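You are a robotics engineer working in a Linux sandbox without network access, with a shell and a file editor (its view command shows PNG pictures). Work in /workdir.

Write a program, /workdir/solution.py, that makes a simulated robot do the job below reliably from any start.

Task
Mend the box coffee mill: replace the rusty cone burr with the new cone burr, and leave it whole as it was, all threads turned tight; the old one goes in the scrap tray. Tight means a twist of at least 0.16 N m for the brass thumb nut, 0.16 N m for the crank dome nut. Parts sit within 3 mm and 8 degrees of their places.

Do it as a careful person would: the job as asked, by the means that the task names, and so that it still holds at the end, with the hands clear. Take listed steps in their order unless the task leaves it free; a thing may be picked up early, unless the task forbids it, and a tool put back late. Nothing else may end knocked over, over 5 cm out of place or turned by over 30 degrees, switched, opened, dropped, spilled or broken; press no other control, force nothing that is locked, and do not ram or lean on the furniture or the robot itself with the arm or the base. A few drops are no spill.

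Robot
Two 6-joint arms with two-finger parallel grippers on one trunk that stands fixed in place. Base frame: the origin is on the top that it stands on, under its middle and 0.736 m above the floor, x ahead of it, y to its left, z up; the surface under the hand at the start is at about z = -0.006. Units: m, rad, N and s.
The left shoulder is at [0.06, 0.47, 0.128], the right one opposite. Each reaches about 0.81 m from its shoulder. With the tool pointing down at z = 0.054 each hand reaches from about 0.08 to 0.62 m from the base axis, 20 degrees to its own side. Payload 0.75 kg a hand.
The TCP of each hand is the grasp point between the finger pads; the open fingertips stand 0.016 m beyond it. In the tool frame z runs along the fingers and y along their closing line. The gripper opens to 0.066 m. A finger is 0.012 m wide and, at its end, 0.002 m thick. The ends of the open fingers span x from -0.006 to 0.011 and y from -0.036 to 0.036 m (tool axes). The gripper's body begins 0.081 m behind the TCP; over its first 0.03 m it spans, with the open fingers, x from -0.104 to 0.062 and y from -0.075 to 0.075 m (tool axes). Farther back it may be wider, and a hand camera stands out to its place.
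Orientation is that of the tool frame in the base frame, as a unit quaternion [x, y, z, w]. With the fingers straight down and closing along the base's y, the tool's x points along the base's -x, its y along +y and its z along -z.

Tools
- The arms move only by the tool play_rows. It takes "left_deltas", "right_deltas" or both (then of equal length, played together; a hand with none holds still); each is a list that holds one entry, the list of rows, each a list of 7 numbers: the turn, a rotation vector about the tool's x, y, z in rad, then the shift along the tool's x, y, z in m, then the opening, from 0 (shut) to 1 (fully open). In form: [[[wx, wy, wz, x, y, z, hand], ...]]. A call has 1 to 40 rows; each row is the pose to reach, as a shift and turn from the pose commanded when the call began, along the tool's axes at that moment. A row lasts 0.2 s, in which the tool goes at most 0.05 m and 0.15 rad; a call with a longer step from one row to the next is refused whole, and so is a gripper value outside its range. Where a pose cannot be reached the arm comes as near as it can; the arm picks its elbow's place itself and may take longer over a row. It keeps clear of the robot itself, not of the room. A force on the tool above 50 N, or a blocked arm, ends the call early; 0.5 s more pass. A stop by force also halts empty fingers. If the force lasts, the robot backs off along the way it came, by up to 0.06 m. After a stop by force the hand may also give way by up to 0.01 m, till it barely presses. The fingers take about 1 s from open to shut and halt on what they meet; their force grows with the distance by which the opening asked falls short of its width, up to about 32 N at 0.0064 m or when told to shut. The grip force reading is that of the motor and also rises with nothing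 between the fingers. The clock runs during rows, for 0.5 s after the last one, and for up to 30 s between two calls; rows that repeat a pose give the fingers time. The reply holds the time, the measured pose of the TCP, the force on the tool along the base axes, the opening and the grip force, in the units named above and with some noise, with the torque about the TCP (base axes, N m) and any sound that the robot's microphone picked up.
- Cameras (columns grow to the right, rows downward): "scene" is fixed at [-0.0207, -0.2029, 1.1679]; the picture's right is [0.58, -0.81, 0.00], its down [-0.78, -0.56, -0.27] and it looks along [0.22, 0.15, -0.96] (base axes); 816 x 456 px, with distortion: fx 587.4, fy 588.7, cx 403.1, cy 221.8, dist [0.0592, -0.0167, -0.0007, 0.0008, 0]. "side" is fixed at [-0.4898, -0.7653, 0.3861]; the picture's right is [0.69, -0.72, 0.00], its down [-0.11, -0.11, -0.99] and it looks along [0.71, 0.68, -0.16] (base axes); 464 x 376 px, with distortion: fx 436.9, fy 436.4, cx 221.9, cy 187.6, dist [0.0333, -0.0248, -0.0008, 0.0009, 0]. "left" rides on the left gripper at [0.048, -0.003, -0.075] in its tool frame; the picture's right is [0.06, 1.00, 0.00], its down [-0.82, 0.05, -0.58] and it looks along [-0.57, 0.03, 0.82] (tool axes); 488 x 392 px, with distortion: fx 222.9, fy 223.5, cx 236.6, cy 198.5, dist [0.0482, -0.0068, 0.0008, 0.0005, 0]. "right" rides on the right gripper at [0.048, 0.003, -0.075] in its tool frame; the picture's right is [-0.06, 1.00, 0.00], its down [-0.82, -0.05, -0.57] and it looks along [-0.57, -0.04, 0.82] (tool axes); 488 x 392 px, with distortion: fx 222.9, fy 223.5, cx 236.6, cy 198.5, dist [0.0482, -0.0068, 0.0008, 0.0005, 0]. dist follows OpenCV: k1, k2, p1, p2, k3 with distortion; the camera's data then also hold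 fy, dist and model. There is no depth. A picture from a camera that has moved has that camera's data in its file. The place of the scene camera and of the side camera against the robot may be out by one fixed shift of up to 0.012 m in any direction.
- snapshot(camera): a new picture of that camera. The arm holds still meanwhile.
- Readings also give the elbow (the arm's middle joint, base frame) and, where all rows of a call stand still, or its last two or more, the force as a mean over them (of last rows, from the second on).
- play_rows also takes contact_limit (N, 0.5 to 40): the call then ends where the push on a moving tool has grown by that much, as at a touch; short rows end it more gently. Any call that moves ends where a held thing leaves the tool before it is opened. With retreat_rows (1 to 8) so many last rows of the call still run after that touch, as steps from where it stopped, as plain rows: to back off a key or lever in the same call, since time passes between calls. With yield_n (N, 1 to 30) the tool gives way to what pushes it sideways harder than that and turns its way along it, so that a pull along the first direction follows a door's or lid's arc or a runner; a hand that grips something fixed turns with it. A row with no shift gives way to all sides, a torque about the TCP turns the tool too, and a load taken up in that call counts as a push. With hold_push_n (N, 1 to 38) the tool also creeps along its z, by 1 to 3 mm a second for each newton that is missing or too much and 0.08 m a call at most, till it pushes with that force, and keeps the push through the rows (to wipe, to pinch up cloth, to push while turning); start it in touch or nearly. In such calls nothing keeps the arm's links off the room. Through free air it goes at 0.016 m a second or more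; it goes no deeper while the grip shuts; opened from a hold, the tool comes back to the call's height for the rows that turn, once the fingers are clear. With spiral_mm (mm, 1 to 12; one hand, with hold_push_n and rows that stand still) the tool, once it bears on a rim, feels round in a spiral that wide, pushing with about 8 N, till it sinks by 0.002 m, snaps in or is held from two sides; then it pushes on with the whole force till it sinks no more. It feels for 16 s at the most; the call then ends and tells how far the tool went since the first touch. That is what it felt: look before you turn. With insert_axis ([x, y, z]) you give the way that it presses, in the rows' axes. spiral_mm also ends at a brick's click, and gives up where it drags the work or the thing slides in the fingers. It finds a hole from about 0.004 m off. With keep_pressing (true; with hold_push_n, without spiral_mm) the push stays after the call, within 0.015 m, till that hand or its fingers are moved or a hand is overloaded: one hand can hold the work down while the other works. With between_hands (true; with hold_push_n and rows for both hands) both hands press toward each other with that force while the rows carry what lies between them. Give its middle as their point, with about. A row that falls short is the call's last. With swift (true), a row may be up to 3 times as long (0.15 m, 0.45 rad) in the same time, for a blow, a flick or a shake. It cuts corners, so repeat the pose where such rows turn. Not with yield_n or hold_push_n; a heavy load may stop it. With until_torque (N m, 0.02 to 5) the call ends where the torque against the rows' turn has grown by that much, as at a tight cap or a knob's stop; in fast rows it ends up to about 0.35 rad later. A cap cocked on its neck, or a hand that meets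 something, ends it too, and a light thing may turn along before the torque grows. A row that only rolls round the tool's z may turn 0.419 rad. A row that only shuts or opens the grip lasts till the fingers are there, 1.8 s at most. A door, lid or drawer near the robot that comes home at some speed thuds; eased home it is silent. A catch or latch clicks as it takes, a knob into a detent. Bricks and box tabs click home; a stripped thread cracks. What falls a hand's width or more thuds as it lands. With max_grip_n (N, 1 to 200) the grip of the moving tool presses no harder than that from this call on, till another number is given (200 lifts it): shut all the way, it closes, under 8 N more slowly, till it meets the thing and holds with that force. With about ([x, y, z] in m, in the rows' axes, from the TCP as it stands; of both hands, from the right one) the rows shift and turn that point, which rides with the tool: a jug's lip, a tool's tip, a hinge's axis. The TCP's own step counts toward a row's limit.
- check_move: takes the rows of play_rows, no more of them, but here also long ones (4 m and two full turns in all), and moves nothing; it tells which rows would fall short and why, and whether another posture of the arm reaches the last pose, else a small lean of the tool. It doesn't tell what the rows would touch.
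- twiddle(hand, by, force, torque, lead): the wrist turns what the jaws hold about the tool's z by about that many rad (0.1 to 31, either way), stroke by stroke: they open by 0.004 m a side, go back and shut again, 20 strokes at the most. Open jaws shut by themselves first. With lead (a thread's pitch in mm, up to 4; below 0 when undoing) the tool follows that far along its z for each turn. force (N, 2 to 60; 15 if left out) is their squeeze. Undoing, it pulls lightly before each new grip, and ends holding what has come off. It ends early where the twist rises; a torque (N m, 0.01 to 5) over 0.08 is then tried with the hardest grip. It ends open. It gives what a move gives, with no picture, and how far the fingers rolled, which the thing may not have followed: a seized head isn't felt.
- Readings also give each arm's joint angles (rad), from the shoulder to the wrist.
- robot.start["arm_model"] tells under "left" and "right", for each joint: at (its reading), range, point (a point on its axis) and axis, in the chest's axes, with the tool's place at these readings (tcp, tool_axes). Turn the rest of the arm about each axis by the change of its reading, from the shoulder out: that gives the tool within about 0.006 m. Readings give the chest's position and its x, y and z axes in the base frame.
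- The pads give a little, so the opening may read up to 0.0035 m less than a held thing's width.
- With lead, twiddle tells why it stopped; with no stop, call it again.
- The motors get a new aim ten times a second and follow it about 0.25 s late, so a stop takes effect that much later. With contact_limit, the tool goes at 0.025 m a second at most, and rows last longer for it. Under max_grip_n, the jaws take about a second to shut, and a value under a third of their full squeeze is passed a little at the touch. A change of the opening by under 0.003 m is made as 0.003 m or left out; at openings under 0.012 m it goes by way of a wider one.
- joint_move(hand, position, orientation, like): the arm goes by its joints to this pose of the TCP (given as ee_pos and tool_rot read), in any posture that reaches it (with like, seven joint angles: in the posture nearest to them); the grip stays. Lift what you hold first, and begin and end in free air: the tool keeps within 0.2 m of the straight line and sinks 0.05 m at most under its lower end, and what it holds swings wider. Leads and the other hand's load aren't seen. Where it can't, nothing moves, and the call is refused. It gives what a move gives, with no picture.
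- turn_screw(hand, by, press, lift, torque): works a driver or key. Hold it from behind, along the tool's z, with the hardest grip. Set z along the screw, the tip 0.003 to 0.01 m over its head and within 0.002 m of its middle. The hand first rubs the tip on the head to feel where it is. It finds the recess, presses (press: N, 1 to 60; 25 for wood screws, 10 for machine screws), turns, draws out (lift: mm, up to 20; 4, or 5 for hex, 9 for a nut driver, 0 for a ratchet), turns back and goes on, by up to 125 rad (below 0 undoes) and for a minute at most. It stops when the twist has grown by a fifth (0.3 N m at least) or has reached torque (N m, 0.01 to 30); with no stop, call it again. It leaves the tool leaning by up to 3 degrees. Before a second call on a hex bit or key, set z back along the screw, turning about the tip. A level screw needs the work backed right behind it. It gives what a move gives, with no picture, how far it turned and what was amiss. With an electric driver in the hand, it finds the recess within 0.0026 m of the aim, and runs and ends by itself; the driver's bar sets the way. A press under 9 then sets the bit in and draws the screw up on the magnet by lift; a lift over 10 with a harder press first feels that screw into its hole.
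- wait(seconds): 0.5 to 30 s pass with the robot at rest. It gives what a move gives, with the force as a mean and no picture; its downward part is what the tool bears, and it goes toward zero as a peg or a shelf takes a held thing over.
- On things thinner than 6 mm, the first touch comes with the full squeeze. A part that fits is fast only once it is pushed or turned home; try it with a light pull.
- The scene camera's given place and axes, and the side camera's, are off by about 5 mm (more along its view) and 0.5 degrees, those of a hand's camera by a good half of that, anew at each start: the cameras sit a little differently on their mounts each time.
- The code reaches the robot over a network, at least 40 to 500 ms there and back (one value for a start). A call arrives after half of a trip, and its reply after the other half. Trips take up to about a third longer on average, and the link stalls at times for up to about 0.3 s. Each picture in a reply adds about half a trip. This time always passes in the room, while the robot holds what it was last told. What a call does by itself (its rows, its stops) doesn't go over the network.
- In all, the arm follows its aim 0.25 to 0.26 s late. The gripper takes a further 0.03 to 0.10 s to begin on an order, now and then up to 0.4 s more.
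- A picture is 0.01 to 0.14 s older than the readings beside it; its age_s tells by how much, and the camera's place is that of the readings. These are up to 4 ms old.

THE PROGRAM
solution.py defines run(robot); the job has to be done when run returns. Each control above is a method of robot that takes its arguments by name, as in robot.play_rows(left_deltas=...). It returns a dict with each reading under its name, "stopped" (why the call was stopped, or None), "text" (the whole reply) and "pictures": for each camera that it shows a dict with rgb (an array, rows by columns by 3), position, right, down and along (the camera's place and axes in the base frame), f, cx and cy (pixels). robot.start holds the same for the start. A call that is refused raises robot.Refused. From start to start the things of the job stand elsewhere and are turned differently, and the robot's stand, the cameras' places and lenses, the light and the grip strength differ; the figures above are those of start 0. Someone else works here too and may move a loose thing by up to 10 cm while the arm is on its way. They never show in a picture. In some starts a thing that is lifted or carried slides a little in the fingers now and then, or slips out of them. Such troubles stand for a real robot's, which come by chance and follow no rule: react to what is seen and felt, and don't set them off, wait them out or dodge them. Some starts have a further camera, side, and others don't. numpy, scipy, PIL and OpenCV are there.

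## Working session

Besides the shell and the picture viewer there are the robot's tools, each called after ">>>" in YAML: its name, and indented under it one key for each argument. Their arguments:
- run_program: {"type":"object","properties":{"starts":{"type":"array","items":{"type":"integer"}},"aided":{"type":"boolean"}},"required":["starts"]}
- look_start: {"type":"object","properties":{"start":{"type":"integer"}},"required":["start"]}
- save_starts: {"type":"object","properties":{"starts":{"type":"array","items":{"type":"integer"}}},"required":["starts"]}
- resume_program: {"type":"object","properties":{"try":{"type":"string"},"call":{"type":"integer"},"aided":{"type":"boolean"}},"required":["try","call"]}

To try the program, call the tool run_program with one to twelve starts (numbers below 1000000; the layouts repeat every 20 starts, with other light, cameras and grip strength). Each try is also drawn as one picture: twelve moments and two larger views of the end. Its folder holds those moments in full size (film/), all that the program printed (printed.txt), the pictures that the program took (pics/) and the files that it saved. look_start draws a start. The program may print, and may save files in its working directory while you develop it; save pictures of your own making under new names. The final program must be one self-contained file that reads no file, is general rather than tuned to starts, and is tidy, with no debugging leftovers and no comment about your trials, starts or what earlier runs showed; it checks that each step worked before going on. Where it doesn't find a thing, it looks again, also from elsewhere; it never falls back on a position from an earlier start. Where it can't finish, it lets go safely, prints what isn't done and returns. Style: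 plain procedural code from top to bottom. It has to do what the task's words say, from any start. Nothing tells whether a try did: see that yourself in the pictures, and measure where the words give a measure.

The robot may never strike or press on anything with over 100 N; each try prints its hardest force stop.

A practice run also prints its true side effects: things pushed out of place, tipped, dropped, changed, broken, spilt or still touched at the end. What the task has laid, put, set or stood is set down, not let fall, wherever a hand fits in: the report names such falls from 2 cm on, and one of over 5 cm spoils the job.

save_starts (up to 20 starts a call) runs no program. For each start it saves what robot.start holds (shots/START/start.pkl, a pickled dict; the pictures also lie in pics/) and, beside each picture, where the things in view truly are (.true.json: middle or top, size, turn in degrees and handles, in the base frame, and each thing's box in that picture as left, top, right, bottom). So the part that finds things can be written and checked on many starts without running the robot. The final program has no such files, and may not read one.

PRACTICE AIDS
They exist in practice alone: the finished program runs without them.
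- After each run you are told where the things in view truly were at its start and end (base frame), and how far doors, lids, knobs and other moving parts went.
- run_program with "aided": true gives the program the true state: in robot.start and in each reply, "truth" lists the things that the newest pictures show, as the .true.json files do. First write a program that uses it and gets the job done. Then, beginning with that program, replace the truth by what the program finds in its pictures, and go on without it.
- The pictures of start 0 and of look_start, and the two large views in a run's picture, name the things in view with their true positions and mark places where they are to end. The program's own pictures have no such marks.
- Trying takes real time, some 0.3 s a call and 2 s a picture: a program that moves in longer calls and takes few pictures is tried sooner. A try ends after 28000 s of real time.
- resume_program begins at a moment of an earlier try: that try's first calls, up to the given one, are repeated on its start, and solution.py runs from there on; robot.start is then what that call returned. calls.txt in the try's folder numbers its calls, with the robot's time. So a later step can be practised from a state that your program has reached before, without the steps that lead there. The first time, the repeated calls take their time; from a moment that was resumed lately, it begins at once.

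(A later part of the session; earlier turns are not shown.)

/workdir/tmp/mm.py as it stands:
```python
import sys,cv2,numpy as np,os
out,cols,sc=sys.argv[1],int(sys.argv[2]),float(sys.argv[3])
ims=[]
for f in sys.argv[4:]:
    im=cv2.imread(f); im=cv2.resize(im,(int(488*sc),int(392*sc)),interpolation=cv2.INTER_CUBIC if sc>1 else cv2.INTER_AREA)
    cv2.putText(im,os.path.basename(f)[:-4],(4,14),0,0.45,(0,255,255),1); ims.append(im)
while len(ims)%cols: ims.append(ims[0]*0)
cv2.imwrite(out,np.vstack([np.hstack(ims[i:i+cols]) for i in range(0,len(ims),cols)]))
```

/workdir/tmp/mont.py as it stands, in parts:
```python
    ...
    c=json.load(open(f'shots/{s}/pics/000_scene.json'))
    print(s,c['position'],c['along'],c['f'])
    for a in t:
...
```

```bash
cd /workdir; ls runs; sed -n '15,60p' runs/003_start4/printed.txt; df -h . | tail -1
```

```text
002_start4
003_start1
003_start16
003_start18
003_start4
go left [0.16 0.26 0.15] err mm [1.2 0.9 2.7] [-0.57 -0.34  0.11] [1.0, 0.3, 1.4] None
go left [0.16 0.26 0.27] err mm [-0.5  0.  -3.9] [ 0.76 -0.12  0.17] [0.0, -1.3, -5.0] None
go left [0.2134 0.004  0.2457] err mm [ 1.1  0.9 -1.7] [ 0.4  -0.06 -0.19] [-3.5, 15.2, -8.2] None
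go left [0.2406 0.0759 0.2871] err mm [ 1.4 -0.6 -7.9] [1.11 0.1  0.57] [6.4, -13.0, 7.3] None
go left [0.2797 0.0446 0.2529] err mm [0.9 2.1 0.6] [0.03 0.2  0.19] [-5.8, 13.2, -7.0] None
go left [0.2222 0.0646 0.2506] err mm [ 1.8 -2.6 -8.2] [0.97 0.25 0.28] [5.4, -14.4, 4.3] None
go left [0.3019 0.0801 0.2891] err mm [-0.5  2.6 -0.7] [ 0.08 -0.28 -0.44] [-7.6, 13.2, -8.9] None
go left [0.2162 0.0125 0.2775] err mm [-0.   0.4 -1.1] [ 0.45 -0.5  -0.11] [-5.5, 14.8, -8.2] None
go left [0.2993 0.1095 0.2611] err mm [ 1.3 -3.4 -6.2] [0.62 0.54 0.24] [7.5, -11.8, 5.2] None
go left [0.2451 0.0372 0.2851] err mm [11.1 15.8 -7. ] [-2.15  0.4  -4.03] [-6.7, 13.7, -9.0] None
go left [0.3458 0.0548 0.2558] err mm [-0.4  9.7 -4.9] [-0.25 -1.37  6.79] [-4.9, 6.2, -2.5] None
go left [0.267  0.0319 0.2808] err mm [ 62.   26.5 -27.1] [-10.19   2.   -21.51] [-4.7, 5.9, -1.9] None
go left [0.2215 0.0313 0.2711] err mm [ 66.9  39.1 -34. ] [ -9.55   2.47 -21.39] [7.1, -13.3, 5.9] None
go left [0.2901 0.1024 0.2497] err mm [ 86.5   7.8 -44.1] [ -9.53   2.65 -20.97] [6.5, -6.6, 2.6] None
go left [0.2568 0.1026 0.2641] err mm [ 88.5  19.9 -44.5] [ -9.87   2.2  -21.35] [7.6, -9.1, 2.8] None
go left [0.2365 0.0556 0.2674] err mm [ 70.7  35.9 -29.9] [ -9.93   1.5  -21.17] [-6.1, 9.9, -6.4] None
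go left [0.2895 0.0866 0.2869] err mm [ 78.6  16.6 -35.8] [ -9.98   1.97 -21.27] [-9.0, 11.4, -6.1] None
go left [ 0.1741 -0.0194  0.2839] err mm [ 49.7  63.3 -23.4] [ -9.13   2.22 -21.43] [5.9, -14.0, 6.5] None
go left [0.272 0.168 0.26 ] err mm [107.   13.  -48.6] [-10.2    1.87 -21.01] [-6.7, 4.6, -2.1] None
go left [0.272 0.158 0.2  ] err mm [100.8   2.8 -41.1] [-10.29   1.47 -21.27] [0.8, -1.1, 3.4] None
go left [0.302 0.158 0.15 ] err mm [ 93.7 -15.  -41.2] [-10.32   1.51 -20.95] [0.8, -0.9, 3.8] None
go left [0.252 0.158 0.12 ] err mm [ 94.8  -4.8 -50.1] [ -9.82   2.6  -21.3 ] [8.4, -5.3, -3.4] None
go left [0.272 0.158 0.12 ] err mm [ 94.3 -11.3 -44. ] [-10.09   1.47 -21.48] [-3.2, 1.3, 2.3] None
go left [0.312 0.158 0.18 ] err mm [ 96.2 -16.1 -55. ] [-10.09   3.02 -20.61] [-0.7, 1.0, -4.8] None
go left [0.272 0.168 0.26 ] err mm [107.4   9.8 -58.8] [ -9.95   3.1  -21.01] [4.3, -2.5, -2.4] None
go left [0.272 0.058 0.25 ] err mm [ 68.3  20.2 -31.6] [-10.01   2.1  -21.09] [-5.7, 7.2, -1.4] None
go left [0.274 0.058 0.25 ] err mm [ 67.8  18.9 -30.4] [-10.05   1.85 -21.09] [-8.0, 10.1, -6.1] None
go left [0.276 0.058 0.25 ] err mm [ 66.9  17.5 -29.7] [-10.12   1.75 -21.25] [-8.4, 9.7, -5.3] None
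go left [0.278 0.058 0.25 ] err mm [ 65.9  15.9 -30.6] [-10.21   1.82 -21.25] [-7.6, 9.9, -5.7] None
go left [0.276 0.058 0.25 ] err mm [ 68.   15.8 -30.6] [-10.21   1.82 -21.25] [-0.8, 1.9, -0.6] None
go left [0.274 0.058 0.25 ] err mm [ 69.   16.5 -33.3] [ -9.91   2.03 -21.01] [6.0, -6.7, 3.7] None
go left [0.272 0.058 0.25 ] err mm [ 69.8  16.1 -35.6] [ -9.68   2.15 -21.01] [7.4, -9.2, 4.1] None
go left [0.272 0.06  0.25 ] err mm [ 69.1  14.5 -36.8] [ -9.64   2.41 -21.01] [8.3, -11.0, 3.7] None
go left [0.272 0.062 0.25 ] err mm [ 70.5  15.  -39.6] [ -9.35   2.62 -21.01] [5.6, -8.1, 1.6] None
go left [0.272 0.064 0.25 ] err mm [ 71.4  14.5 -39.8] [ -9.35   2.62 -21.1 ] [8.5, -11.3, 3.0] None
go left [0.272 0.062 0.25 ] err mm [ 71.7  16.7 -39.7] [ -9.35   2.62 -21.01] [7.6, -8.5, 2.1] None
go left [0.272 0.06  0.25 ] err mm [ 71.4  18.6 -39.4] [ -9.35   2.62 -21.01] [-1.8, 2.8, -5.1] None
go left [0.272 0.058 0.25 ] err mm [ 69.6  18.5 -37.4] [ -9.48   2.43 -21.17] [-2.0, 3.9, -4.9] None
go left [0.272 0.058 0.252] err mm [ 69.4  19.2 -37.7] [ -9.51   2.59 -21.17] [-2.3, 3.4, -5.1] None
go left [0.272 0.058 0.254] err mm [ 69.   19.3 -37.3] [ -9.51   2.59 -21.17] [-2.1, 3.7, -5.6] None
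go left [0.272 0.058 0.256] err mm [ 69.4  18.9 -36. ] [ -9.65   2.41 -21.26] [-4.2, 4.6, -4.9] None
go left [0.272 0.058 0.254] err mm [ 69.4  18.7 -33.9] [ -9.65   2.41 -21.26] [0.3, -0.1, -0.1] None
go left [0.272 0.058 0.252] err mm [ 70.2  17.9 -31.8] [ -9.85   2.13 -21.17] [5.9, -6.9, 4.8] None
go left [0.272 0.058 0.25 ] err mm [ 70.3  18.  -32.4] [ -9.85   2.13 -21.09] [6.2, -6.9, 5.2] None
go left [0.26 0.36 0.32] err mm [180.   10.8 -89.1] [-10.6    2.35 -20.97] [-4.4, 1.0, -3.5] None
go right [ 0.16 -0.26  0.25] err mm [0.  0.9 0.8] [-0.33 -0.52 -0.42] [0.2, 0.0, 4.0] None
/dev/vda        252G  1.7G   80G   3% /
```

```bash
cd /workdir; ls -l --time-style=full-iso runs/003*/log.pkl runs/003*/solution.py | cut -c30-; python3 -c "
import pickle,numpy as np
for s in (4,16,18,1):
  D=pickle.load(open(f'runs/003_start{s}/log.pkl','rb'))
  base=set(D['log'][1]['read'])
  for i,e in enumerate(D['log']):
    r=e['read']
    x={k:r[k] for k in r if k not in base and 'allow' not in k}
    if x: print(s,i,x,r[e['cam']+'_joint angles'])
" | cut -c1-420 | head -20;  python3 tmp/mm.py tmp/a.png 3 1.1 $(ls runs/003_start1/pics/*_left.png | sed -n '2,7p')
```

```text
4685 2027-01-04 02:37:54.527277885 +0000 runs/003_start1/log.pkl
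2770 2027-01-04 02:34:16.216119112 +0000 runs/003_start1/solution.py
3922 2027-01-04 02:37:20.459276640 +0000 runs/003_start16/log.pkl
2770 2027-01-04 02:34:15.979638326 +0000 runs/003_start16/solution.py
5650 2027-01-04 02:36:54.979275709 +0000 runs/003_start18/log.pkl
2770 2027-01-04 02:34:16.068750120 +0000 runs/003_start18/solution.py
5193 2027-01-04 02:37:18.375276564 +0000 runs/003_start4/log.pkl
2770 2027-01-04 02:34:09.848379811 +0000 runs/003_start4/solution.py
4 14 {'left hand out of reach, approached as far as the arm can': 'row 4 (row 4: joint 5 at its end (1 is at the shoulder); short by 0.024 m and 0.07 rad)'} [1.134, 0.62, 0.0, 0.471, -0.009, 2.192, 0.03]
4 15 {'left hand out of reach, approached as far as the arm can': 'row 8 (row 8: joint 5 at its end (1 is at the shoulder); short by 0.004 m and 0.035 rad)'} [0.925, 0.77, 0.0, 0.286, 0.099, 2.169, -1.159]
4 16 {'left hand out of reach, approached as far as the arm can': 'row 2 (row 2: joint 5 at its end (1 is at the shoulder); short by 0.017 m and 0.122 rad)'} [0.963, 0.777, 0.0, 0.264, 0.086, 2.201, -1.011]
4 53 {'right hand out of reach, approached as far as the arm can': 'row 9 (row 9: joint 5 at its end (1 is at the shoulder); short by 0.01 m and 0.017 rad)'} [1.333, 0.658, 0.0, 0.408, -0.005, 2.185, 0.808]
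4 54 {'right hand out of reach, approached as far as the arm can': 'row 9 (row 9: joint 5 at its end (1 is at the shoulder); short by 0.016 m and 0.122 rad)'} [1.094, 0.688, 0.0, 0.386, -0.005, 2.203, -0.464]
4 55 {'right hand out of reach, approached as far as the arm can': 'row 3 (row 3: joint 5 at its end (1 is at the shoulder); short by 0.006 m and 0.07 rad)'} [1.141, 0.735, 0.0, 0.326, -0.021, 2.199, -0.108]
4 56 {'right hand out of reach, approached as far as the arm can': 'row 12 (row 12: the arm is stretched; short by 0.004 m and 0.07 rad)'} [0.96, 0.801, 0.0, 0.244, 0.199, 2.122, -1.67]
4 57 {'right hand out of reach, approached as far as the arm can': 'row 2 (row 2: joint 5 at its end (1 is at the shoulder); short by 0.009 m and 0.105 rad)'} [0.991, 0.794, 0.0, 0.239, 0.154, 2.143, -1.532]
4 58 {'right hand out of reach, approached as far as the arm can': 'row 1 (row 1: joint 5 at its end (1 is at the shoulder); short by 0.01 m and 0.105 rad)'} [0.991, 0.801, 0.0, 0.234, 0.15, 2.145, -1.545]
16 12 {'left hand out of reach, approached as far as the arm can': 'row 3 (row 3: joint 5 at its end (1 is at the shoulder); short by 0.019 m and 0.035 rad)'} [1.094, 0.721, 0.0, 0.257, 0.024, 2.199, 0.234]
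16 14 {'left hand out of reach, approached as far as the arm can': 'row 3 (row 3: joint 5 at its end (1 is at the shoulder); short by 0.013 m and 0.035 rad)'} [0.988, 0.654, 0.0, 0.391, -0.087, 2.196, -0.262]
16 15 {'left hand out of reach, approached as far as the arm can': 'row 3 (row 3: joint 5 at its end (1 is at the shoulder); short by 0.007 m and 0.07 rad)'} [0.925, 0.707, 0.0, 0.319, -0.054, 2.176, -0.637]
16 16 {'left hand out of reach, approached as far as the arm can': 'row 1 (row 1: joint 5 at its end (1 is at the shoulder); short by 0.015 m and 0.105 rad)'} [0.927, 0.716, 0.0, 0.309, -0.052, 2.187, -0.616]
16 53 {'right hand out of reach, approached as far as the arm can': 'row 9 (row 9: joint 5 at its end (1 is at the shoulder); short by 0.013 m and 0.035 rad)'} [1.276, 0.651, 0.0, 0.396, 0.002, 2.187, 0.747]
16 54 {'right hand out of reach, approached as far as the arm can': 'row 6 (row 6: joint 5 at its end (1 is at the shoulder); short by 0.008 m and 0.07 rad)'} [1.114, 0.67, 0.0, 0.387, 0.005, 2.192, -0.127]
16 55 {'right hand out of reach, approached as far as the arm can': 'row 2 (row 2: joint 5 at its end (1 is at the shoulder); short by 0.012 m and 0.122 rad)'} [1.127, 0.702, 0.0, 0.342, 0.0, 2.199, 0.01]
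16 57 {'right hand out of reach, approached as far as the arm can': 'row 4 (row 4: joint 5 at its end (1 is at the shoulder); short by 0.007 m and 0.087 rad)'} [1.009, 0.749, 0.0, 0.241, 0.11, 2.18, -1.356]
16 58 {'right hand out of reach, approached as far as the arm can': 'row 1 (row 1: joint 5 at its end (1 is at the shoulder); short by 0.01 m and 0.105 rad)'} [1.009, 0.763, 0.0, 0.222, 0.11, 2.183, -1.375]
18 7 {'left hand out of reach, approached as far as the arm can': 'row 11 (row 11: joint 5 at its end (1 is at the shoulder); short by 0.012 m and 0.017 rad)'} [1.381, 0.768, 0.0, 0.307, -0.143, 2.08, 0.377]
18 12 {'left hand out of reach, approached as far as the arm can': 'row 2 (row 2: joint 5 at its end (1 is at the shoulder); short by 0.009 m and 0.017 rad)'} [1.201, 0.71, 0.0, 0.264, 0.009, 2.194, 0.291]
```

View /workdir/tmp/a.png

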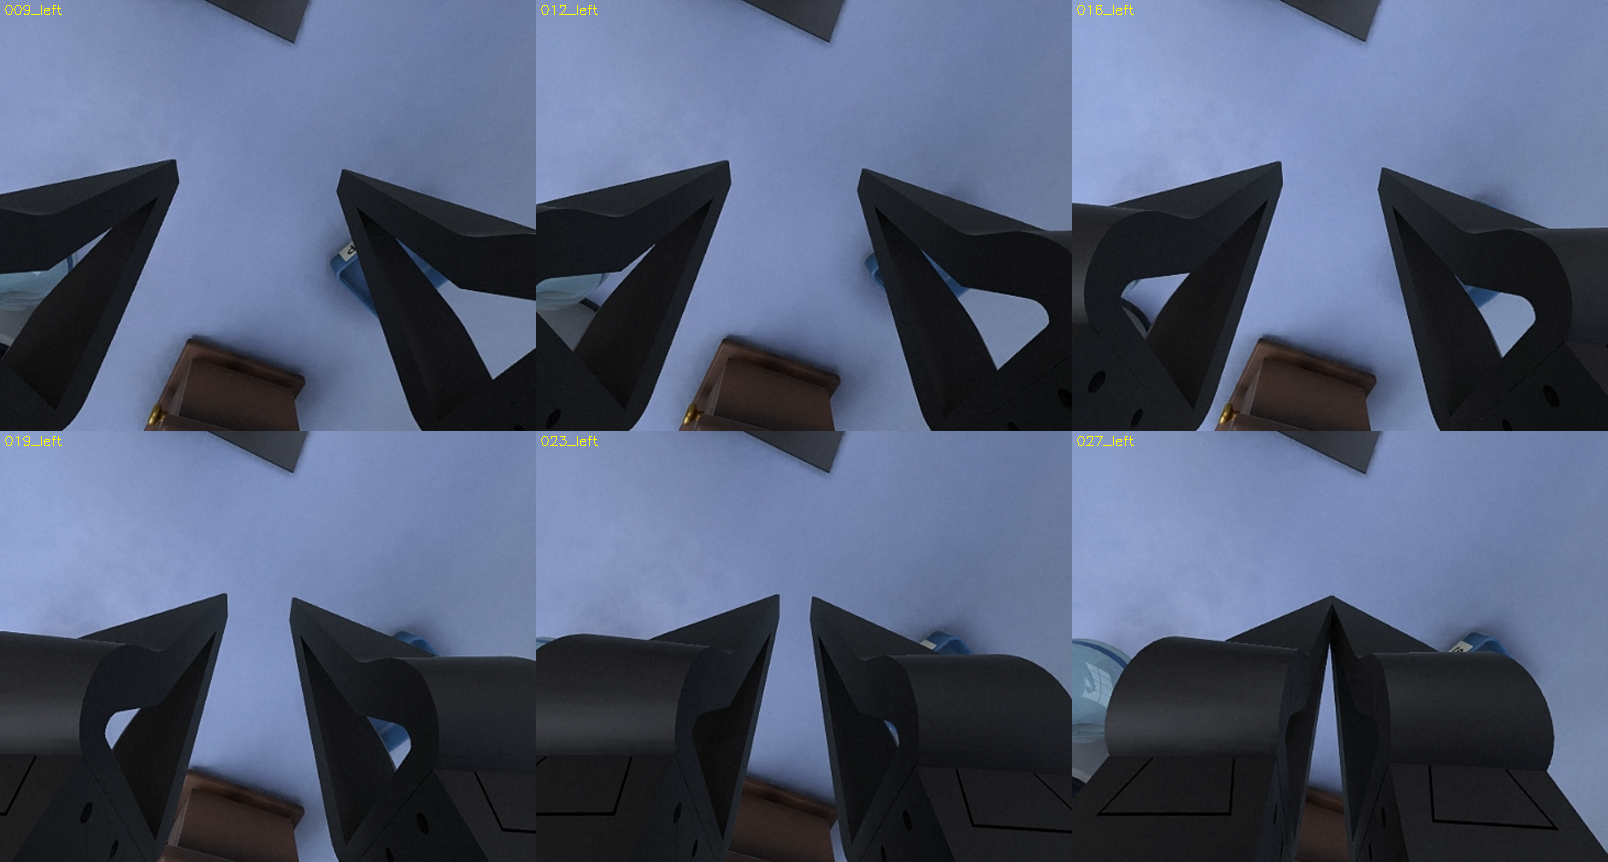

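```bash
cd /workdir; mkdir -p dev; cat > dev/vis.py <<'E'
import cv2, numpy as np
from scipy.spatial.transform import Rotation
MM=1e-3
BACK,WOOD,RED,BRASS,IRON,STEEL,BEECH,RUST,BLUE=range(9)

def pose(p=(0,0,0),w=(0,0,0)):
    T=np.eye(4); T[:3,:3]=Rotation.from_rotvec(np.array(w,float)).as_matrix(); T[:3,3]=p; return T
def inv(T):
    o=np.eye(4); o[:3,:3]=T[:3,:3].T; o[:3,3]=-T[:3,:3].T@T[:3,3]; return o
def twist(T): return np.r_[Rotation.from_matrix(T[:3,:3]).as_rotvec(),T[:3,3]]
def nudge(d): return pose(d[3:],d[:3])
def apply(T,P): return np.asarray(P)@T[:3,:3].T+T[:3,3]
def skew(v): return np.array([[0,-v[2],v[1]],[v[2],0,-v[0]],[-v[1],v[0],0]])
def adjoint(T):
    R=T[:3,:3]; return np.block([[R,np.zeros((3,3))],[skew(T[:3,3])@R,R]])
def camera_pose(pic):
    T=np.eye(4); T[:3,:3]=Rotation.from_matrix(np.array([pic['right'],pic['down'],pic['along']]).T).as_matrix(); T[:3,3]=pic['position']; return T
def to_pixels(pic,xy):
    k1,k2,p1,p2,k3=pic.get('dist',np.zeros(5)); x,y=xy[...,0],xy[...,1]
    r2=np.minimum(x*x+y*y,3.0); g=1+r2*(k1+r2*(k2+r2*k3))
    return np.stack([pic['f']*(x*g+2*p1*x*y+p2*(r2+2*x*x))+pic['cx'],pic.get('fy',pic['f'])*(y*g+p1*(r2+2*y*y)+2*p2*x*y)+pic['cy']],-1)
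def project(pic,P):
    P=np.asarray(P); return to_pixels(pic,P[...,:2]/np.maximum(P[...,2:],1e-3))

def lathe(stuff,profile,at=(0,0)): return dict(stuff=stuff,profile=np.array(profile,float),at=np.array([*at,0.]))
def block(stuff,lo,hi,turn=0.0,round_=0.0): return dict(stuff=stuff,lo=np.array(lo,float),hi=np.array(hi,float),turn=turn,round=round_)

def place(shape,X,s):
    """solids with their maps from mm coordinates to camera"""
    out=[]
    for so in shape:
        A=X@np.diag([s*MM]*3+[1])@(pose(so['at']) if 'at' in so else pose(w=(0,0,so['turn'])))
        out.append((so,A,np.linalg.inv(A)))
    return out

def cast(solids,xy):
    D=np.c_[xy,np.ones(len(xy))]; depth=np.full(len(xy),9.0); stuff=np.zeros(len(xy),int)
    with np.errstate(all='ignore'):
        for so,_,B in solids:
            o=B[:3,3]; d=D@B[:3,:3].T
            if 'profile' in so:
                pr=so['profile']; R=pr[:,0].max(); lo=np.array([-R,-R,pr[:,1].min()-.01]); hi=np.array([R,R,pr[:,1].max()+.01])
            else: lo,hi=so['lo'],so['hi']
            a,b=(lo-o)/d,(hi-o)/d
            t0=np.minimum(a,b).max(1); t1=np.maximum(a,b).min(1)
            idx=np.flatnonzero((t0<t1)&(t1>0)&(t0<depth))
            if not len(idx): continue
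            d=d[idx]
            if 'profile' in so:
                r0,z0=pr[:-1].T; r1,z1=pr[1:].T; flat=np.abs(z1-z0)<1e-6
                k=np.where(flat,0,(r1-r0)/(z1-z0)); ro=r0+k*(o[2]-z0); dz=d[:,2:]
                qa=(d[:,:2]**2).sum(1)[:,None]-(k*dz)**2; qb=(d[:,:2]@o[:2])[:,None]-ro*k*dz; qc=o[0]**2+o[1]**2-ro**2
                root=np.sqrt(qb*qb-qa*qc); t=np.full(len(idx),9.0)
                for c in ((-qb-root)/qa,(-qb+root)/qa):
                    z=o[2]+c*dz
                    t=np.minimum(t,np.where(~flat&((z-z0)*(z-z1)<=0)&(c>0),c,9).min(1))
                c=(z0-o[2])/dz; r=np.hypot(o[0]+c*d[:,:1],o[1]+c*d[:,1:2])
                t=np.minimum(t,np.where(flat&((r-r0)*(r-r1)<=0)&(c>0),c,9).min(1))
            else:
                t=t0[idx]; rr=so['round']
                if rr:
                    n=np.linalg.norm(d,axis=1)
                    for _ in range(12):
                        p=o+t[:,None]*d; gap=np.linalg.norm(p-np.clip(p,lo+rr,hi-rr),axis=1)-rr; t=t+gap/n
                    t=np.where(gap<0.1,t,9)
            near=t<depth[idx]; depth[idx[near]]=t[near]; stuff[idx[near]]=so['stuff']
    return depth,stuff

def outline(so,eye,step):
    """points and tangents (solid's frame) of its creases and silhouettes"""
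    P,T=[],[]
    def line(a,b):
        n=int(np.linalg.norm(b-a)/step+.5)
        if n: P.append(a+np.outer((np.arange(n)+.5)/n,b-a)); T.append(np.tile((b-a)/np.linalg.norm(b-a),(n,1)))
    if 'profile' in so:
        pr=so['profile']
        for r,z in pr:
            if r>0:
                n=int(2*np.pi*r/step)+3; a=np.arange(n)*2*np.pi/n; c,s=np.cos(a),np.sin(a)
                P.append(np.c_[r*c,r*s,np.full(n,z)]); T.append(np.c_[-s,c,0*a])
        for (r0,z0),(r1,z1) in zip(pr[:-1],pr[1:]):
            if z1>z0:
                c=(r0+(r1-r0)/(z1-z0)*(eye[2]-z0))/max(np.hypot(*eye[:2]),1e-6)
                if abs(c)<1:
                    for a in np.arctan2(eye[1],eye[0])+np.array([1,-1])*np.arccos(c):
                        line(np.array([r0*np.cos(a),r0*np.sin(a),z0]),np.array([r1*np.cos(a),r1*np.sin(a),z1]))
    else:
        rr=so['round']; ends=np.array([so['lo']+rr,so['hi']-rr])
        for i,j,k in((0,1,2),(1,2,0),(2,0,1)):
            for sj in(0,1):
                for sk in(0,1):
                    a=np.zeros(3); a[j]=ends[sj,j]; a[k]=ends[sk,k]
                    if rr:
                        v=eye-a; n=np.array([-v[k],v[j]]); n*=np.sign(n[0]*(2*sj-1))/np.linalg.norm(n)
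                        if n[1]*(2*sk-1)<=0: continue
                        a[[j,k]]+=rr*n
                    b=a.copy(); a[i],b[i]=ends[:,i]; line(a,b)
    return (np.vstack(P),np.vstack(T)) if P else (np.zeros((0,3)),np.zeros((0,3)))

def visible_edges(pic,solids,others=(),spacing=3.0):
    P,T,S=[],[],[]
    for i,(so,A,B) in enumerate(solids):
        mid=np.array([0,0,so['profile'][:,1].mean()]) if 'profile' in so else (so['lo']+so['hi'])/2
        p,t=outline(so,B[:3,3],spacing*np.linalg.norm(B[:3,3]-mid)/pic['f'])
        P.append(apply(A,p)); T.append(t@A[:3,:3].T); S.append(np.full(len(p),i))
    P,T,S=np.vstack(P),np.vstack(T),np.concatenate(S)
    uv=np.round(project(pic,P)).astype(int); h,w=pic['rgb'].shape[:2]
    ok=(P[:,2]>0.02)&(uv[:,0]>2)&(uv[:,0]<w-3)&(uv[:,1]>2)&(uv[:,1]<h-3)
    if 'hidden' in pic: ok[ok]=pic['hidden'][uv[ok,1],uv[ok,0]]==0
    P,T,S=P[ok],T[ok],S[ok]
    xy=P[:,:2]/P[:,2:]; t=T[:,:2]-xy*T[:,2:]; n=np.c_[t[:,1],-t[:,0]]; n/=np.linalg.norm(n,axis=1)[:,None]+1e-12
    off=np.array([-2.2,-0.4,0.4,2.2])[:,None,None]/pic['f']
    depth,stuff=cast(list(solids)+list(others),(xy+off*n).reshape(-1,2)); depth=depth.reshape(4,-1); stuff=stuff.reshape(4,-1)
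    tol=P[:,2]*0.008
    ok=(depth[1:3].max(0)>P[:,2]-tol)&(np.abs(depth[1:3]-P[:,2]).min(0)<6*tol)&(stuff[0]==stuff[1])&(stuff[2]==stuff[3])
    return dict(P=P[ok],n=n[ok],minus=stuff[1,ok],plus=stuff[2,ok],solid=S[ok],jump=(np.abs(depth[1]-depth[2])>4*tol)[ok])

def tones(rgb):
    t=rgb.sum(-1)+24
    return np.stack([(rgb[...,0]-rgb[...,1])/t,(rgb[...,1]-rgb[...,2])/t,np.log(t)],-1)
LOOKS=np.array([[[-.03,-.03,5.9],[.06,.06,.6]],[[.10,.02,5.2],[.06,.05,.6]],[[.36,-.01,5.1],[.14,.05,.6]],[[.09,.25,5.7],[.07,.1,.6]],
  [[0,-.02,4.9],[.04,.04,.6]],[[-.01,-.03,5.7],[.06,.06,.7]],[[.09,.08,6],[.05,.05,.5]],[[.17,.06,5.1],[.08,.06,.6]],[[-.12,-.16,5.3],[.06,.07,.6]]])
def likeness(t,stuff):
    return np.exp(-0.5*np.maximum((((t-LOOKS[stuff,0][:,None])/LOOKS[stuff,1][:,None])**2).sum(-1)-3,0))

def probe(pic,E,reach):
    """candidates along normals"""
    if 'soft' not in pic: pic['soft']=cv2.GaussianBlur(pic['rgb'].astype(np.float32),(0,0),0.7)
    xy=E['P'][:,:2]/E['P'][:,2:]; n=E['n']; t=np.c_[-n[:,1],n[:,0]]
    d=np.arange(-2*reach-4,2*reach+5)*0.5
    prof=0
    for side in(-1.2,0,1.2):
        uv=to_pixels(pic,xy[:,None]+(d[None,:,None]*n[:,None]+side*t[:,None])/pic['f']).astype(np.float32)
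        prof=prof+cv2.remap(pic['soft'],uv[...,0],uv[...,1],cv2.INTER_CUBIC,borderMode=cv2.BORDER_REPLICATE)/3
    g=np.linalg.norm(prof[:,5:-3]-prof[:,3:-5],axis=2)
    to=tones(prof)
    like=likeness(to[:,:-8],E['minus'])*likeness(to[:,8:],E['plus'])
    want=(LOOKS[E['plus'],0]-LOOKS[E['minus'],0])/(LOOKS[E['plus'],1]**2+LOOKS[E['minus'],1]**2)
    apart=(want*(LOOKS[E['plus'],0]-LOOKS[E['minus'],0])).sum(1)[:,None]
    got=((to[:,8:]-to[:,:-8])*want[:,None]).sum(2)
    like*=np.where(apart>1,np.clip(got/(0.4*apart+1e-9),0,1),1)
    if 'hidden' in pic: like*=cv2.remap(pic['hidden'],uv[:,4:-4,0].copy(),uv[:,4:-4,1].copy(),cv2.INTER_NEAREST,borderValue=1)==0
    a,b,c=g[:,:-2],g[:,1:-1],g[:,2:]
    peak=(b>a)&(b>=c)
    where=d[5:-5]+np.where(peak,0.25*(a-c)/np.minimum(a-2*b+c,-1e-6),0)
    st=np.maximum(b-1.5,0)
    return where,peak*like[:,1:-1]*st/(st+4)

def slopes(pic,E,X):
    P=E['P']; xy=P[:,:2]/P[:,2:]
    g=np.c_[E['n'],-(E['n']*xy).sum(1)]*pic['f']/P[:,2:]@X[:3,:3]
    return np.c_[np.cross(apply(inv(X),P),g),g]

def fit(pic,group,X0,cov,s,others=(),rounds=3,dbg=None):
    """group: list of (shape, pose in the group's frame)"""
    rng=np.random.default_rng(0); X=X0; prior=np.linalg.inv(cov)
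    for it in range(rounds):
        solids=[x for sh,T in group for x in place(sh,X@T,s)]
        E=visible_edges(pic,solids,others)
        if len(E['P'])<8: return dict(X=X0,info=np.zeros((6,6)),score=0,n=0,E=E)
        J=slopes(pic,E,X); spread=np.sqrt(((J@cov)*J).sum(1))
        reach=int(np.clip(3*np.percentile(spread,90),4,60)) if it==0 else max(4,reach//4)
        where,st=probe(pic,E,reach)
        wt=np.where(E['minus']!=E['plus'],1,np.where(E['jump'],.5,.35))
        now=twist(inv(X0)@X); d=np.zeros(6)
        if reach>4:
            C=cov*(1 if it==0 else 0.06**it); best=d[None]; sig=reach/5
            sub=rng.permutation(len(J))[:350]
            while True:
                table=cv2.GaussianBlur(st[sub].astype(np.float32),(int(sig*6)*2+1,1),2*sig)*(5*sig); table=np.minimum(table,0.8)*wt[sub,None]
                table[:,[0,-1]]=0
                c=np.repeat(best,1500//len(best),0); c=np.vstack([best,c+rng.multivariate_normal(np.zeros(6),C,len(c))])
                k=np.clip(np.round(2*c@J[sub].T).astype(int)+table.shape[1]//2,0,table.shape[1]-1)
                val=table[np.arange(len(sub)),k].sum(1)/wt[sub].sum()-0.003*(((c+now)@prior)*(c+now)).sum(1)
                best=c[np.argsort(-val)[:30]]
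                if sig<=1.2: break
                C=np.cov(best.T)*0.5+C*0.03; sig=max(sig*0.6,1.2)
            d=best[0]
        for sig in (2,1.5,1,.8,.7,.7):
            res=where-(J@d)[:,None]
            k=(st*np.exp(-.5*(res/(1.5*sig))**2)).argmax(1); i=np.arange(len(k))
            r=res[i,k]; hit=st[i,k]*np.exp(-.5*(r/sig)**2); w=wt*hit/0.7**2
            info=J.T@(J*w[:,None])
            d=d+np.linalg.solve(info+prior,J.T@(w*r)-prior@(now+d))
        Xl=X; X=X@nudge(d)
    return dict(X=X,info=info,score=(wt*hit).sum()/wt.sum(),n=wt.sum(),E=E,hit=hit,r=r,at=where[i,k],Xl=Xl,J=J,w=w)

def draw(pic,Fs,sc=2,gamma=0.7):
    im=cv2.resize((255*(pic['rgb'][...,::-1]/255.)**gamma).astype(np.uint8),None,fx=sc,fy=sc,interpolation=cv2.INTER_CUBIC)
    for F in Fs:
        if not F['n']: continue
        uv=project(pic,apply(F['X']@inv(F['Xl']),F['E']['P']))
        for p,h in zip(uv,F['hit']):
            q=((p+.5)*sc-.5).round().astype(int)
            cv2.circle(im,tuple(map(int,q)),1 if sc>=2 else 0,(0,255,0) if h>.25 else (255,0,255),-1)
    return im
E
cat > dev/model.py <<'E'
from vis import *
G=dict(top=92,topb=82,rr=3,half=75,body=65,base=10,seat=34,ring=26,ringtop=118,collar=23.5,bridge0=118.5,bridge1=122.5,bw=7,leg=9.5,
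 bowl0=21,bowl0z=123,bowl1=34.5,bowl1z=140,rim=39,rimz=158,rimin=35.5,in1=31,in0=15,
 nutr=12.2,nutz0=126.5,nutz1=136.5,nutc=7,hole=4,hub=11,hub0=166,hub1=178,arm0=167,arm1=173,aw=7,alen=96,
 knob=12,knobz=194,domer=12.2,dome0=181,dome1=191,domec=9,stud=75)
def shapes(g):
    a=g['stud']/2**.5; h=g['half']; b=g['body']
    mill=[block(WOOD,(-h,-h,g['topb']),(h,h,g['top']),0,g['rr']),block(WOOD,(-h,-h,0),(h,h,g['base']),0,g['rr']),block(WOOD,(-b,-b,8),(b,b,84),0,1),
      lathe(IRON,[(g['seat'],g['top']),(g['seat'],96),(0,96)]),lathe(STEEL,[(7,96),(7,166),(0,166)]),
      lathe(IRON,[(g['ring'],96),(g['ring'],g['ringtop']),(0,g['ringtop'])]),
      lathe(RED,[(g['collar'],g['ringtop']),(g['collar'],g['bowl0z']),(g['bowl0'],g['bowl0z']),(g['bowl1'],g['bowl1z']),(g['rim'],g['rimz']),(g['rimin'],g['rimz']),(g['in1'],g['bowl1z']),(g['in0'],123)]),
      block(RED,(22,-g['bw'],g['bridge0']),(g['stud'],g['bw'],g['bridge1']),-np.pi/4),block(RED,(22,-g['bw'],g['bridge0']),(g['stud'],g['bw'],g['bridge1']),3*np.pi/4),
      lathe(IRON,[(0,g['hub0']),(g['hub'],g['hub0']),(g['hub'],g['hub1']),(0,g['hub1'])]),block(IRON,(-g['alen'],-g['aw'],g['arm0']),(-8,g['aw'],g['arm1'])),
      lathe(BEECH,[(5.5,173),(g['knob'],g['knobz']),(10,201),(5,205),(0,205)],(-90,0)),
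      lathe(STEEL,[(g['domec'],178),(g['domec'],g['dome0']),(g['domer'],g['dome0']),(g['domer'],g['dome1']),(0,196.5)])]
    for at in((a,-a),(-a,a)):
        mill+=[lathe(RED,[(g['leg'],g['top']),(g['leg'],g['bridge1']),(0,g['bridge1'])],at),
          lathe(BRASS,[(g['nutc'],g['bridge1']),(g['nutc'],g['nutz0']),(g['nutr'],g['nutz0']),(g['nutr'],g['nutz1']),(0,g['nutz1'])],at)]
    return mill
def mount_of(pic,read,h):
    T=np.eye(4); T[:3,:3]=Rotation.from_quat(read[h+'_tool_rot']).as_matrix(); T[:3,3]=read[h+'_ee_pos']
    return inv(T)@camera_pose(pic)
E
cat > dev/t1.py <<'E'
import pickle,sys,time
from model import *
TR=pickle.load(open('/workdir/tmp/truth.pkl','rb'))
def truemill(s):
    T=TR[s%20]; m=T['box coffee mill']
    return pose([*m['centre'][:2],m['foot_top_z'][0]],[0,0,np.radians(m['yaw']+90)]),(m['size'][0]/0.150+m['size'][2]/0.1884+T['bean hopper']['size'][0]/0.169)/3
def hid(pic):
    m=np.zeros(pic['rgb'].shape[:2],np.uint8)
    cv2.fillPoly(m,[np.array([(0,160),(172,132),(178,170),(90,392),(0,392)]),np.array([(488,190),(300,140),(292,178),(370,392),(488,392)])],1); pic['hidden']=m
if __name__=='__main__':
  out={}
  for st in (4,1,16,18):
    D=pickle.load(open(f'/workdir/runs/003_start{st}/log.pkl','rb')); M,s=truemill(st); sc=[]
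    for i,e in enumerate(D['log']):
        if e['tag'] in('scene','fingers'): continue
        pic=e['pic']; hid(pic); X0=inv(camera_pose(pic))@M
        A=adjoint(inv(X0)@pose((0,0,.05))); cov=A@np.diag([.05]*3+[.008]*3)**2@A.T
        t=time.time(); F=fit(pic,[(shapes(G),np.eye(4))],X0,cov,s,rounds=4)
        sc.append(round(float(F['score']),2)); out[st,i]=F
        cv2.imwrite(f'/workdir/tmp/f_{st}_{i:02d}.png',draw(pic,[F]))
    print(st,sc,time.time()-t)
  pickle.dump(out,open('/workdir/tmp/fits.pkl','wb'))
E
cd dev; export OMP_NUM_THREADS=1; python3 t1.py; cd ..; python3 tmp/mm.py tmp/a.png 2 1.7 tmp/f_1_{07,09,24,26}.png
```

```text
4 [0.47, 0.51, 0.55, 0.51, 0.48, 0.55, 0.53, 0.52, 0.43, 0.39, 0.46, 0.42, 0.51, 0.42, 0.53, 0.47, 0.4, 0.35, 0.33, 0.37, 0.41, 0.49, 0.5, 0.49, 0.49, 0.5, 0.49, 0.5, 0.5, 0.51, 0.51, 0.51, 0.52, 0.51, 0.51, 0.5, 0.5, 0.49, 0.5, 0.49, 0.56, 0.58, 0.58, 0.49, 0.52, 0.52, 0.51, 0.52, 0.58, 0.62, 0.53, 0.59, 0.56, 0.62, 0.55, 0.6, 0.45, 0.48, 0.44, 0.48, 0.51, 0.54] 0.2153034210205078
1 [0.48, 0.55, 0.48, 0.52, 0.56, 0.53, 0.6, 0.59, 0.57, 0.57, 0.57, 0.55, 0.65, 0.5, 0.71, 0.58, 0.56, 0.52, 0.51, 0.5, 0.57, 0.56, 0.55, 0.56, 0.55, 0.55, 0.56, 0.55, 0.56, 0.56, 0.55, 0.56, 0.56, 0.55, 0.56, 0.56, 0.55, 0.56, 0.55, 0.55, 0.52, 0.52, 0.5, 0.46, 0.57, 0.49, 0.5, 0.48, 0.52, 0.5, 0.47, 0.51, 0.55, 0.5, 0.51, 0.51, 0.51, 0.43, 0.41, 0.43, 0.44, 0.49] 0.26375555992126465
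16 [0.51, 0.48, 0.57, 0.48, 0.46, 0.53, 0.53, 0.47, 0.51, 0.5, 0.56, 0.5, 0.63, 0.44, 0.62, 0.53, 0.51, 0.52, 0.45, 0.31, 0.43, 0.39, 0.38, 0.36, 0.37, 0.37, 0.31, 0.3, 0.39, 0.39, 0.31, 0.4, 0.41, 0.39, 0.38, 0.4, 0.41, 0.41, 0.4, 0.38, 0.52, 0.57, 0.53, 0.47, 0.5, 0.5, 0.48, 0.49, 0.58, 0.51, 0.46, 0.53, 0.5, 0.51, 0.5, 0.53, 0.48, 0.43, 0.44, 0.38, 0.42, 0.51] 0.19701504707336426
18 [0.49, 0.55, 0.54, 0.55, 0.53, 0.55, 0.63, 0.58, 0.54, 0.53, 0.54, 0.54, 0.66, 0.54, 0.7, 0.56, 0.53, 0.46, 0.5, 0.42, 0.5, 0.56, 0.55, 0.55, 0.53, 0.54, 0.55, 0.56, 0.56, 0.56, 0.55, 0.56, 0.55, 0.56, 0.56, 0.56, 0.54, 0.54, 0.56, 0.55, 0.56, 0.55, 0.48, 0.5, 0.57, 0.53, 0.52, 0.55, 0.56, 0.51, 0.49, 0.5, 0.59, 0.54, 0.52, 0.54, 0.5, 0.45, 0.45, 0.45, 0.49, 0.51] 0.24999141693115234
```

View /workdir/tmp/a.png

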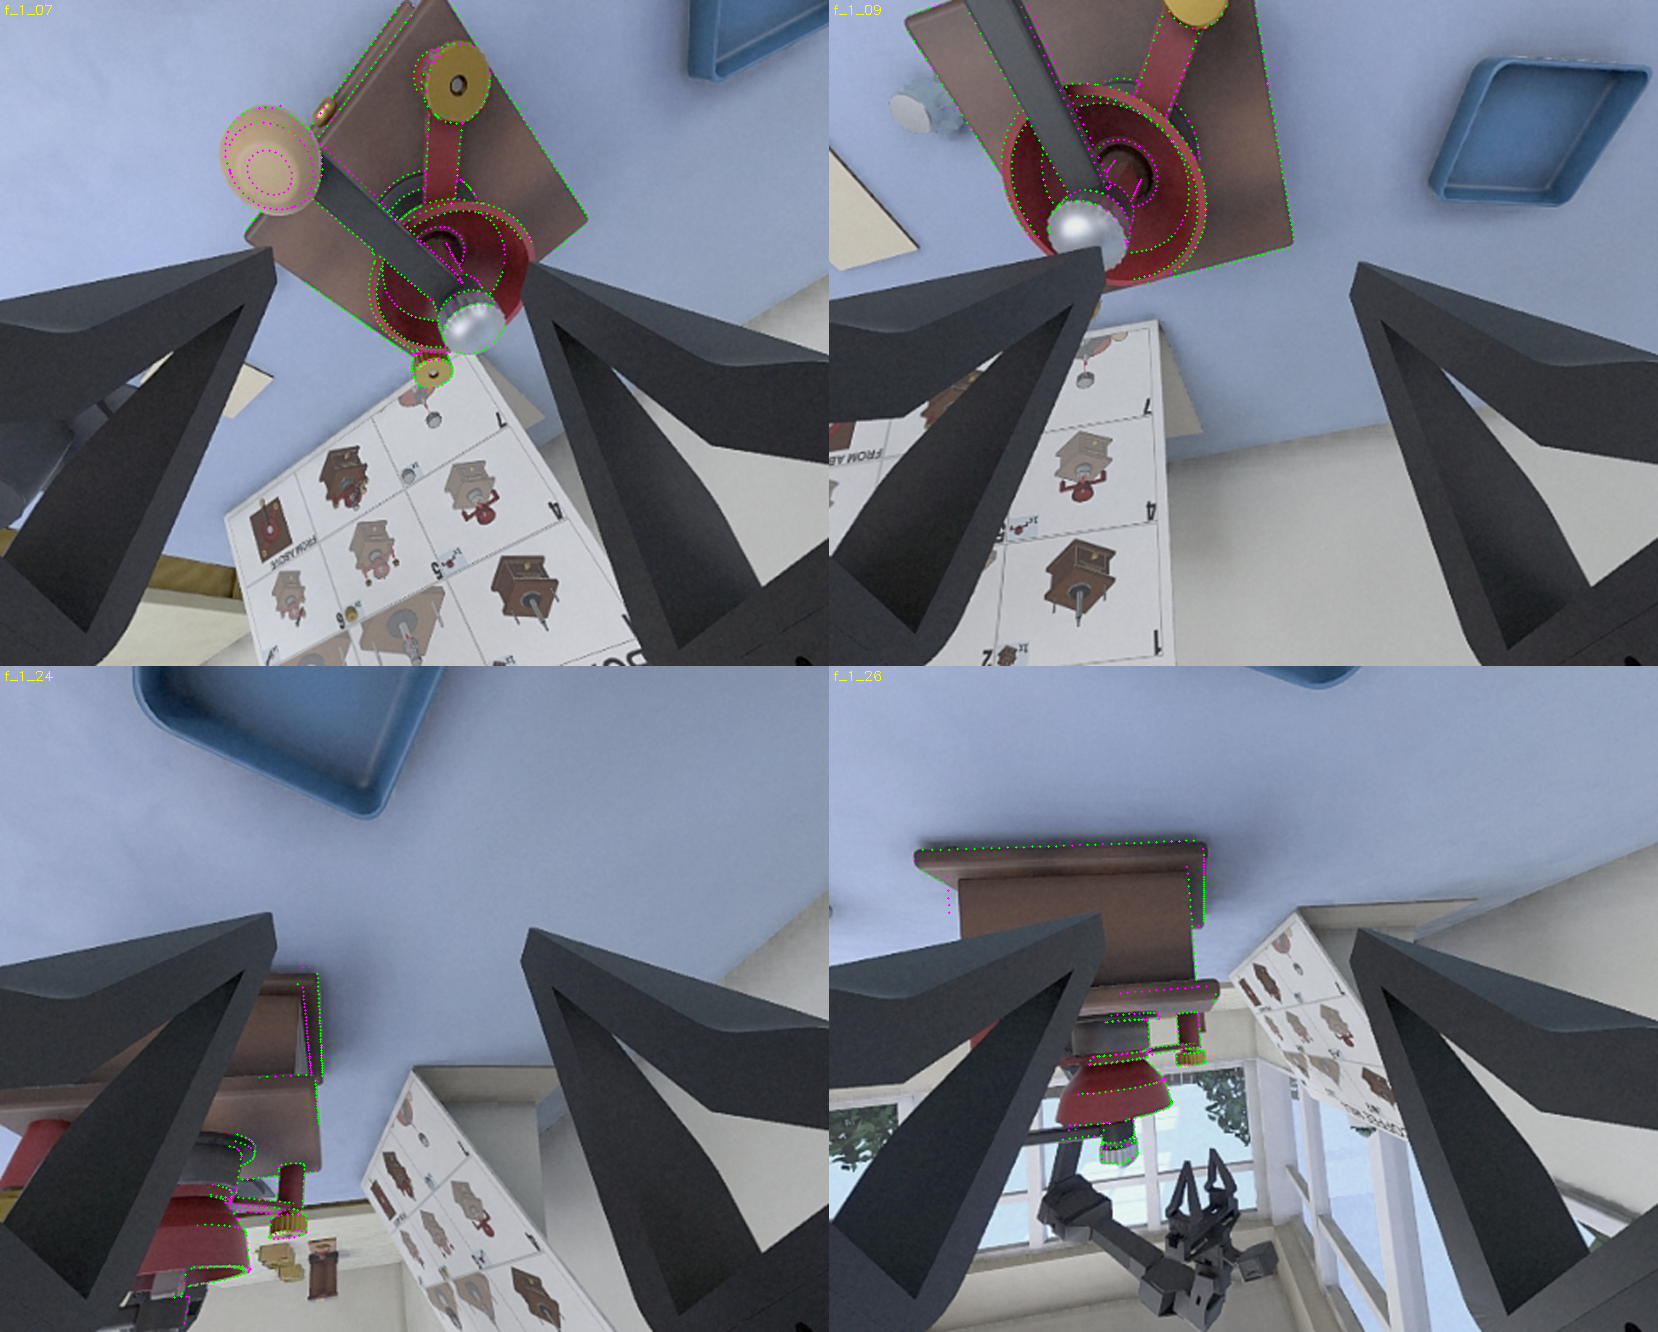

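```bash
cd /workdir/dev; export OMP_NUM_THREADS=1; cat > ba.py <<'E'
from vis import *
from scipy.spatial import cKDTree
def allpts(pic,solids,spacing=3.0):
    P=[]
    for so,A,B in solids:
        mid=np.array([0,0,so['profile'][:,1].mean()]) if 'profile' in so else (so['lo']+so['hi'])/2
        P.append(apply(A,outline(so,B[:3,3],spacing*np.linalg.norm(B[:3,3]-mid)/pic['f'])[0]))
    return np.vstack(P)
def bundle(items,G,free,iters=4,wide=(3,2,1.2,.8)):
    """items: dict(pic,X,s,shapes(g),others)"""
    for it in range(iters):
        n=len(free)+1; H=np.eye(n)*1.0; b=np.zeros(n); sc=[]
        for I in items:
            pic=I['pic']; sh=I['shapes']
            F=fit(pic,[(sh(G),np.eye(4))],I['X'],I.get('cov',np.diag([.006]*3+[.001]*3)**2),I['s'],I.get('others',()),rounds=2)
            if not F['n']: continue
            X=I['X']=F['X']; sc.append(F['score']); I['F']=F
            solids=place(sh(G),X,I['s']); E=visible_edges(pic,solids,I.get('others',())); P0=allpts(pic,solids)
            if len(E['P'])<8: continue
            idx=cKDTree(P0).query(E['P'])[1]
            where,st=probe(pic,E,6); sig=wide[min(it,len(wide)-1)]
            k=(st*np.exp(-.5*(where/(1.5*sig))**2)).argmax(1); i=np.arange(len(k)); r=where[i,k]; w=st[i,k]*np.exp(-.5*(r/sig)**2)
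            J=slopes(pic,E,X); K=np.zeros((len(r),n)); P=E['P']; xy=P[:,:2]/P[:,2:]
            g=np.c_[E['n'],-(E['n']*xy).sum(1)]*pic['f']/P[:,2:]
            for j,name in enumerate(free):
                P1=allpts(pic,place(sh({**G,name:G[name]+1e-5}),X,I['s']))
                if len(P1)==len(P0): K[:,j]=np.clip(((P1-P0)[idx]*g).sum(1)/1e-5,-20,20)
            lum=[cv2.remap(pic['soft'],*to_pixels(pic,(xy+sg*2*E['n']/pic['f'])[None]).astype(np.float32).transpose(2,0,1),1)[0].sum(1) for sg in(-1,1)]
            K[:,-1]=(lum[1]-lum[0])/(lum[1]+lum[0]+1)
            A=J.T@(J*w[:,None])+np.linalg.inv(I.get('cov',np.eye(6))); B=J.T@(K*w[:,None]); Ai=np.linalg.inv(A)
            H+=K.T@(K*w[:,None])-B.T@Ai@B; b+=K.T@(w*r)-B.T@Ai@(J.T@(w*r))
        d=np.linalg.solve(H,b)
        for j,name in enumerate(free): G[name]=round(float(G[name]+np.clip(1.3*d[j],-2,2)),2)
        print(it,'score',np.mean(sc).round(3),'bias',d[-1].round(2),flush=True)
    sd=np.sqrt(np.diag(np.linalg.inv(H)))
    print(', '.join(f'{k}={G[k]}'+('?' if e>.2 else '') for k,e in zip(free,sd)))
E
cat > t2.py <<'E'
from t1 import *
from ba import *
out=pickle.load(open('/workdir/tmp/fits.pkl','rb')); items=[]
for st in (4,1,16,18):
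    D=pickle.load(open(f'/workdir/runs/003_start{st}/log.pkl','rb')); M,s=truemill(st)
    for i,e in enumerate(D['log']):
        if e['tag'] in('top','side') and out[st,i]['score']>.4:
            hid(e['pic']); items.append(dict(pic=e['pic'],X=out[st,i]['X'],s=s,shapes=shapes))
G['body']=62
bundle(items,G,[k for k in G if k not in('half','top')],6)
pickle.dump(G,open('/workdir/tmp/G.pkl','wb'))
E
time python3 t2.py
```

```text
0 score 0.524 bias -0.05
1 score 0.583 bias -0.09
2 score 0.593 bias -0.14
3 score 0.596 bias -0.17
4 score 0.597 bias -0.17
5 score 0.597 bias -0.18
topb=78.31, rr=5.14, body=62.03, base=13.64, seat=33.4, ring=26.05, ringtop=117.58, collar=24.35, bridge0=117.94, bridge1=121.19, bw=7.97, leg=9.34, bowl0=20.76, bowl0z=123.7, bowl1=33.82, bowl1z=139.46, rim=38.97, rimz=157.63, rimin=35.81, in1=31.07, in0=16.45, nutr=12.33, nutz0=126.6, nutz1=135.5, nutc=6.14, hole=4.0?, hub=11.03, hub0=165.96, hub1=177.33, arm0=166.07, arm1=173.47, aw=6.01, alen=97.29, knob=12.72, knobz=193.68, domer=12.6, dome0=181.9, dome1=190.74, domec=8.31, stud=75.22
real	3m17.416s
user	3m16.432s
sys	0m0.866s
```

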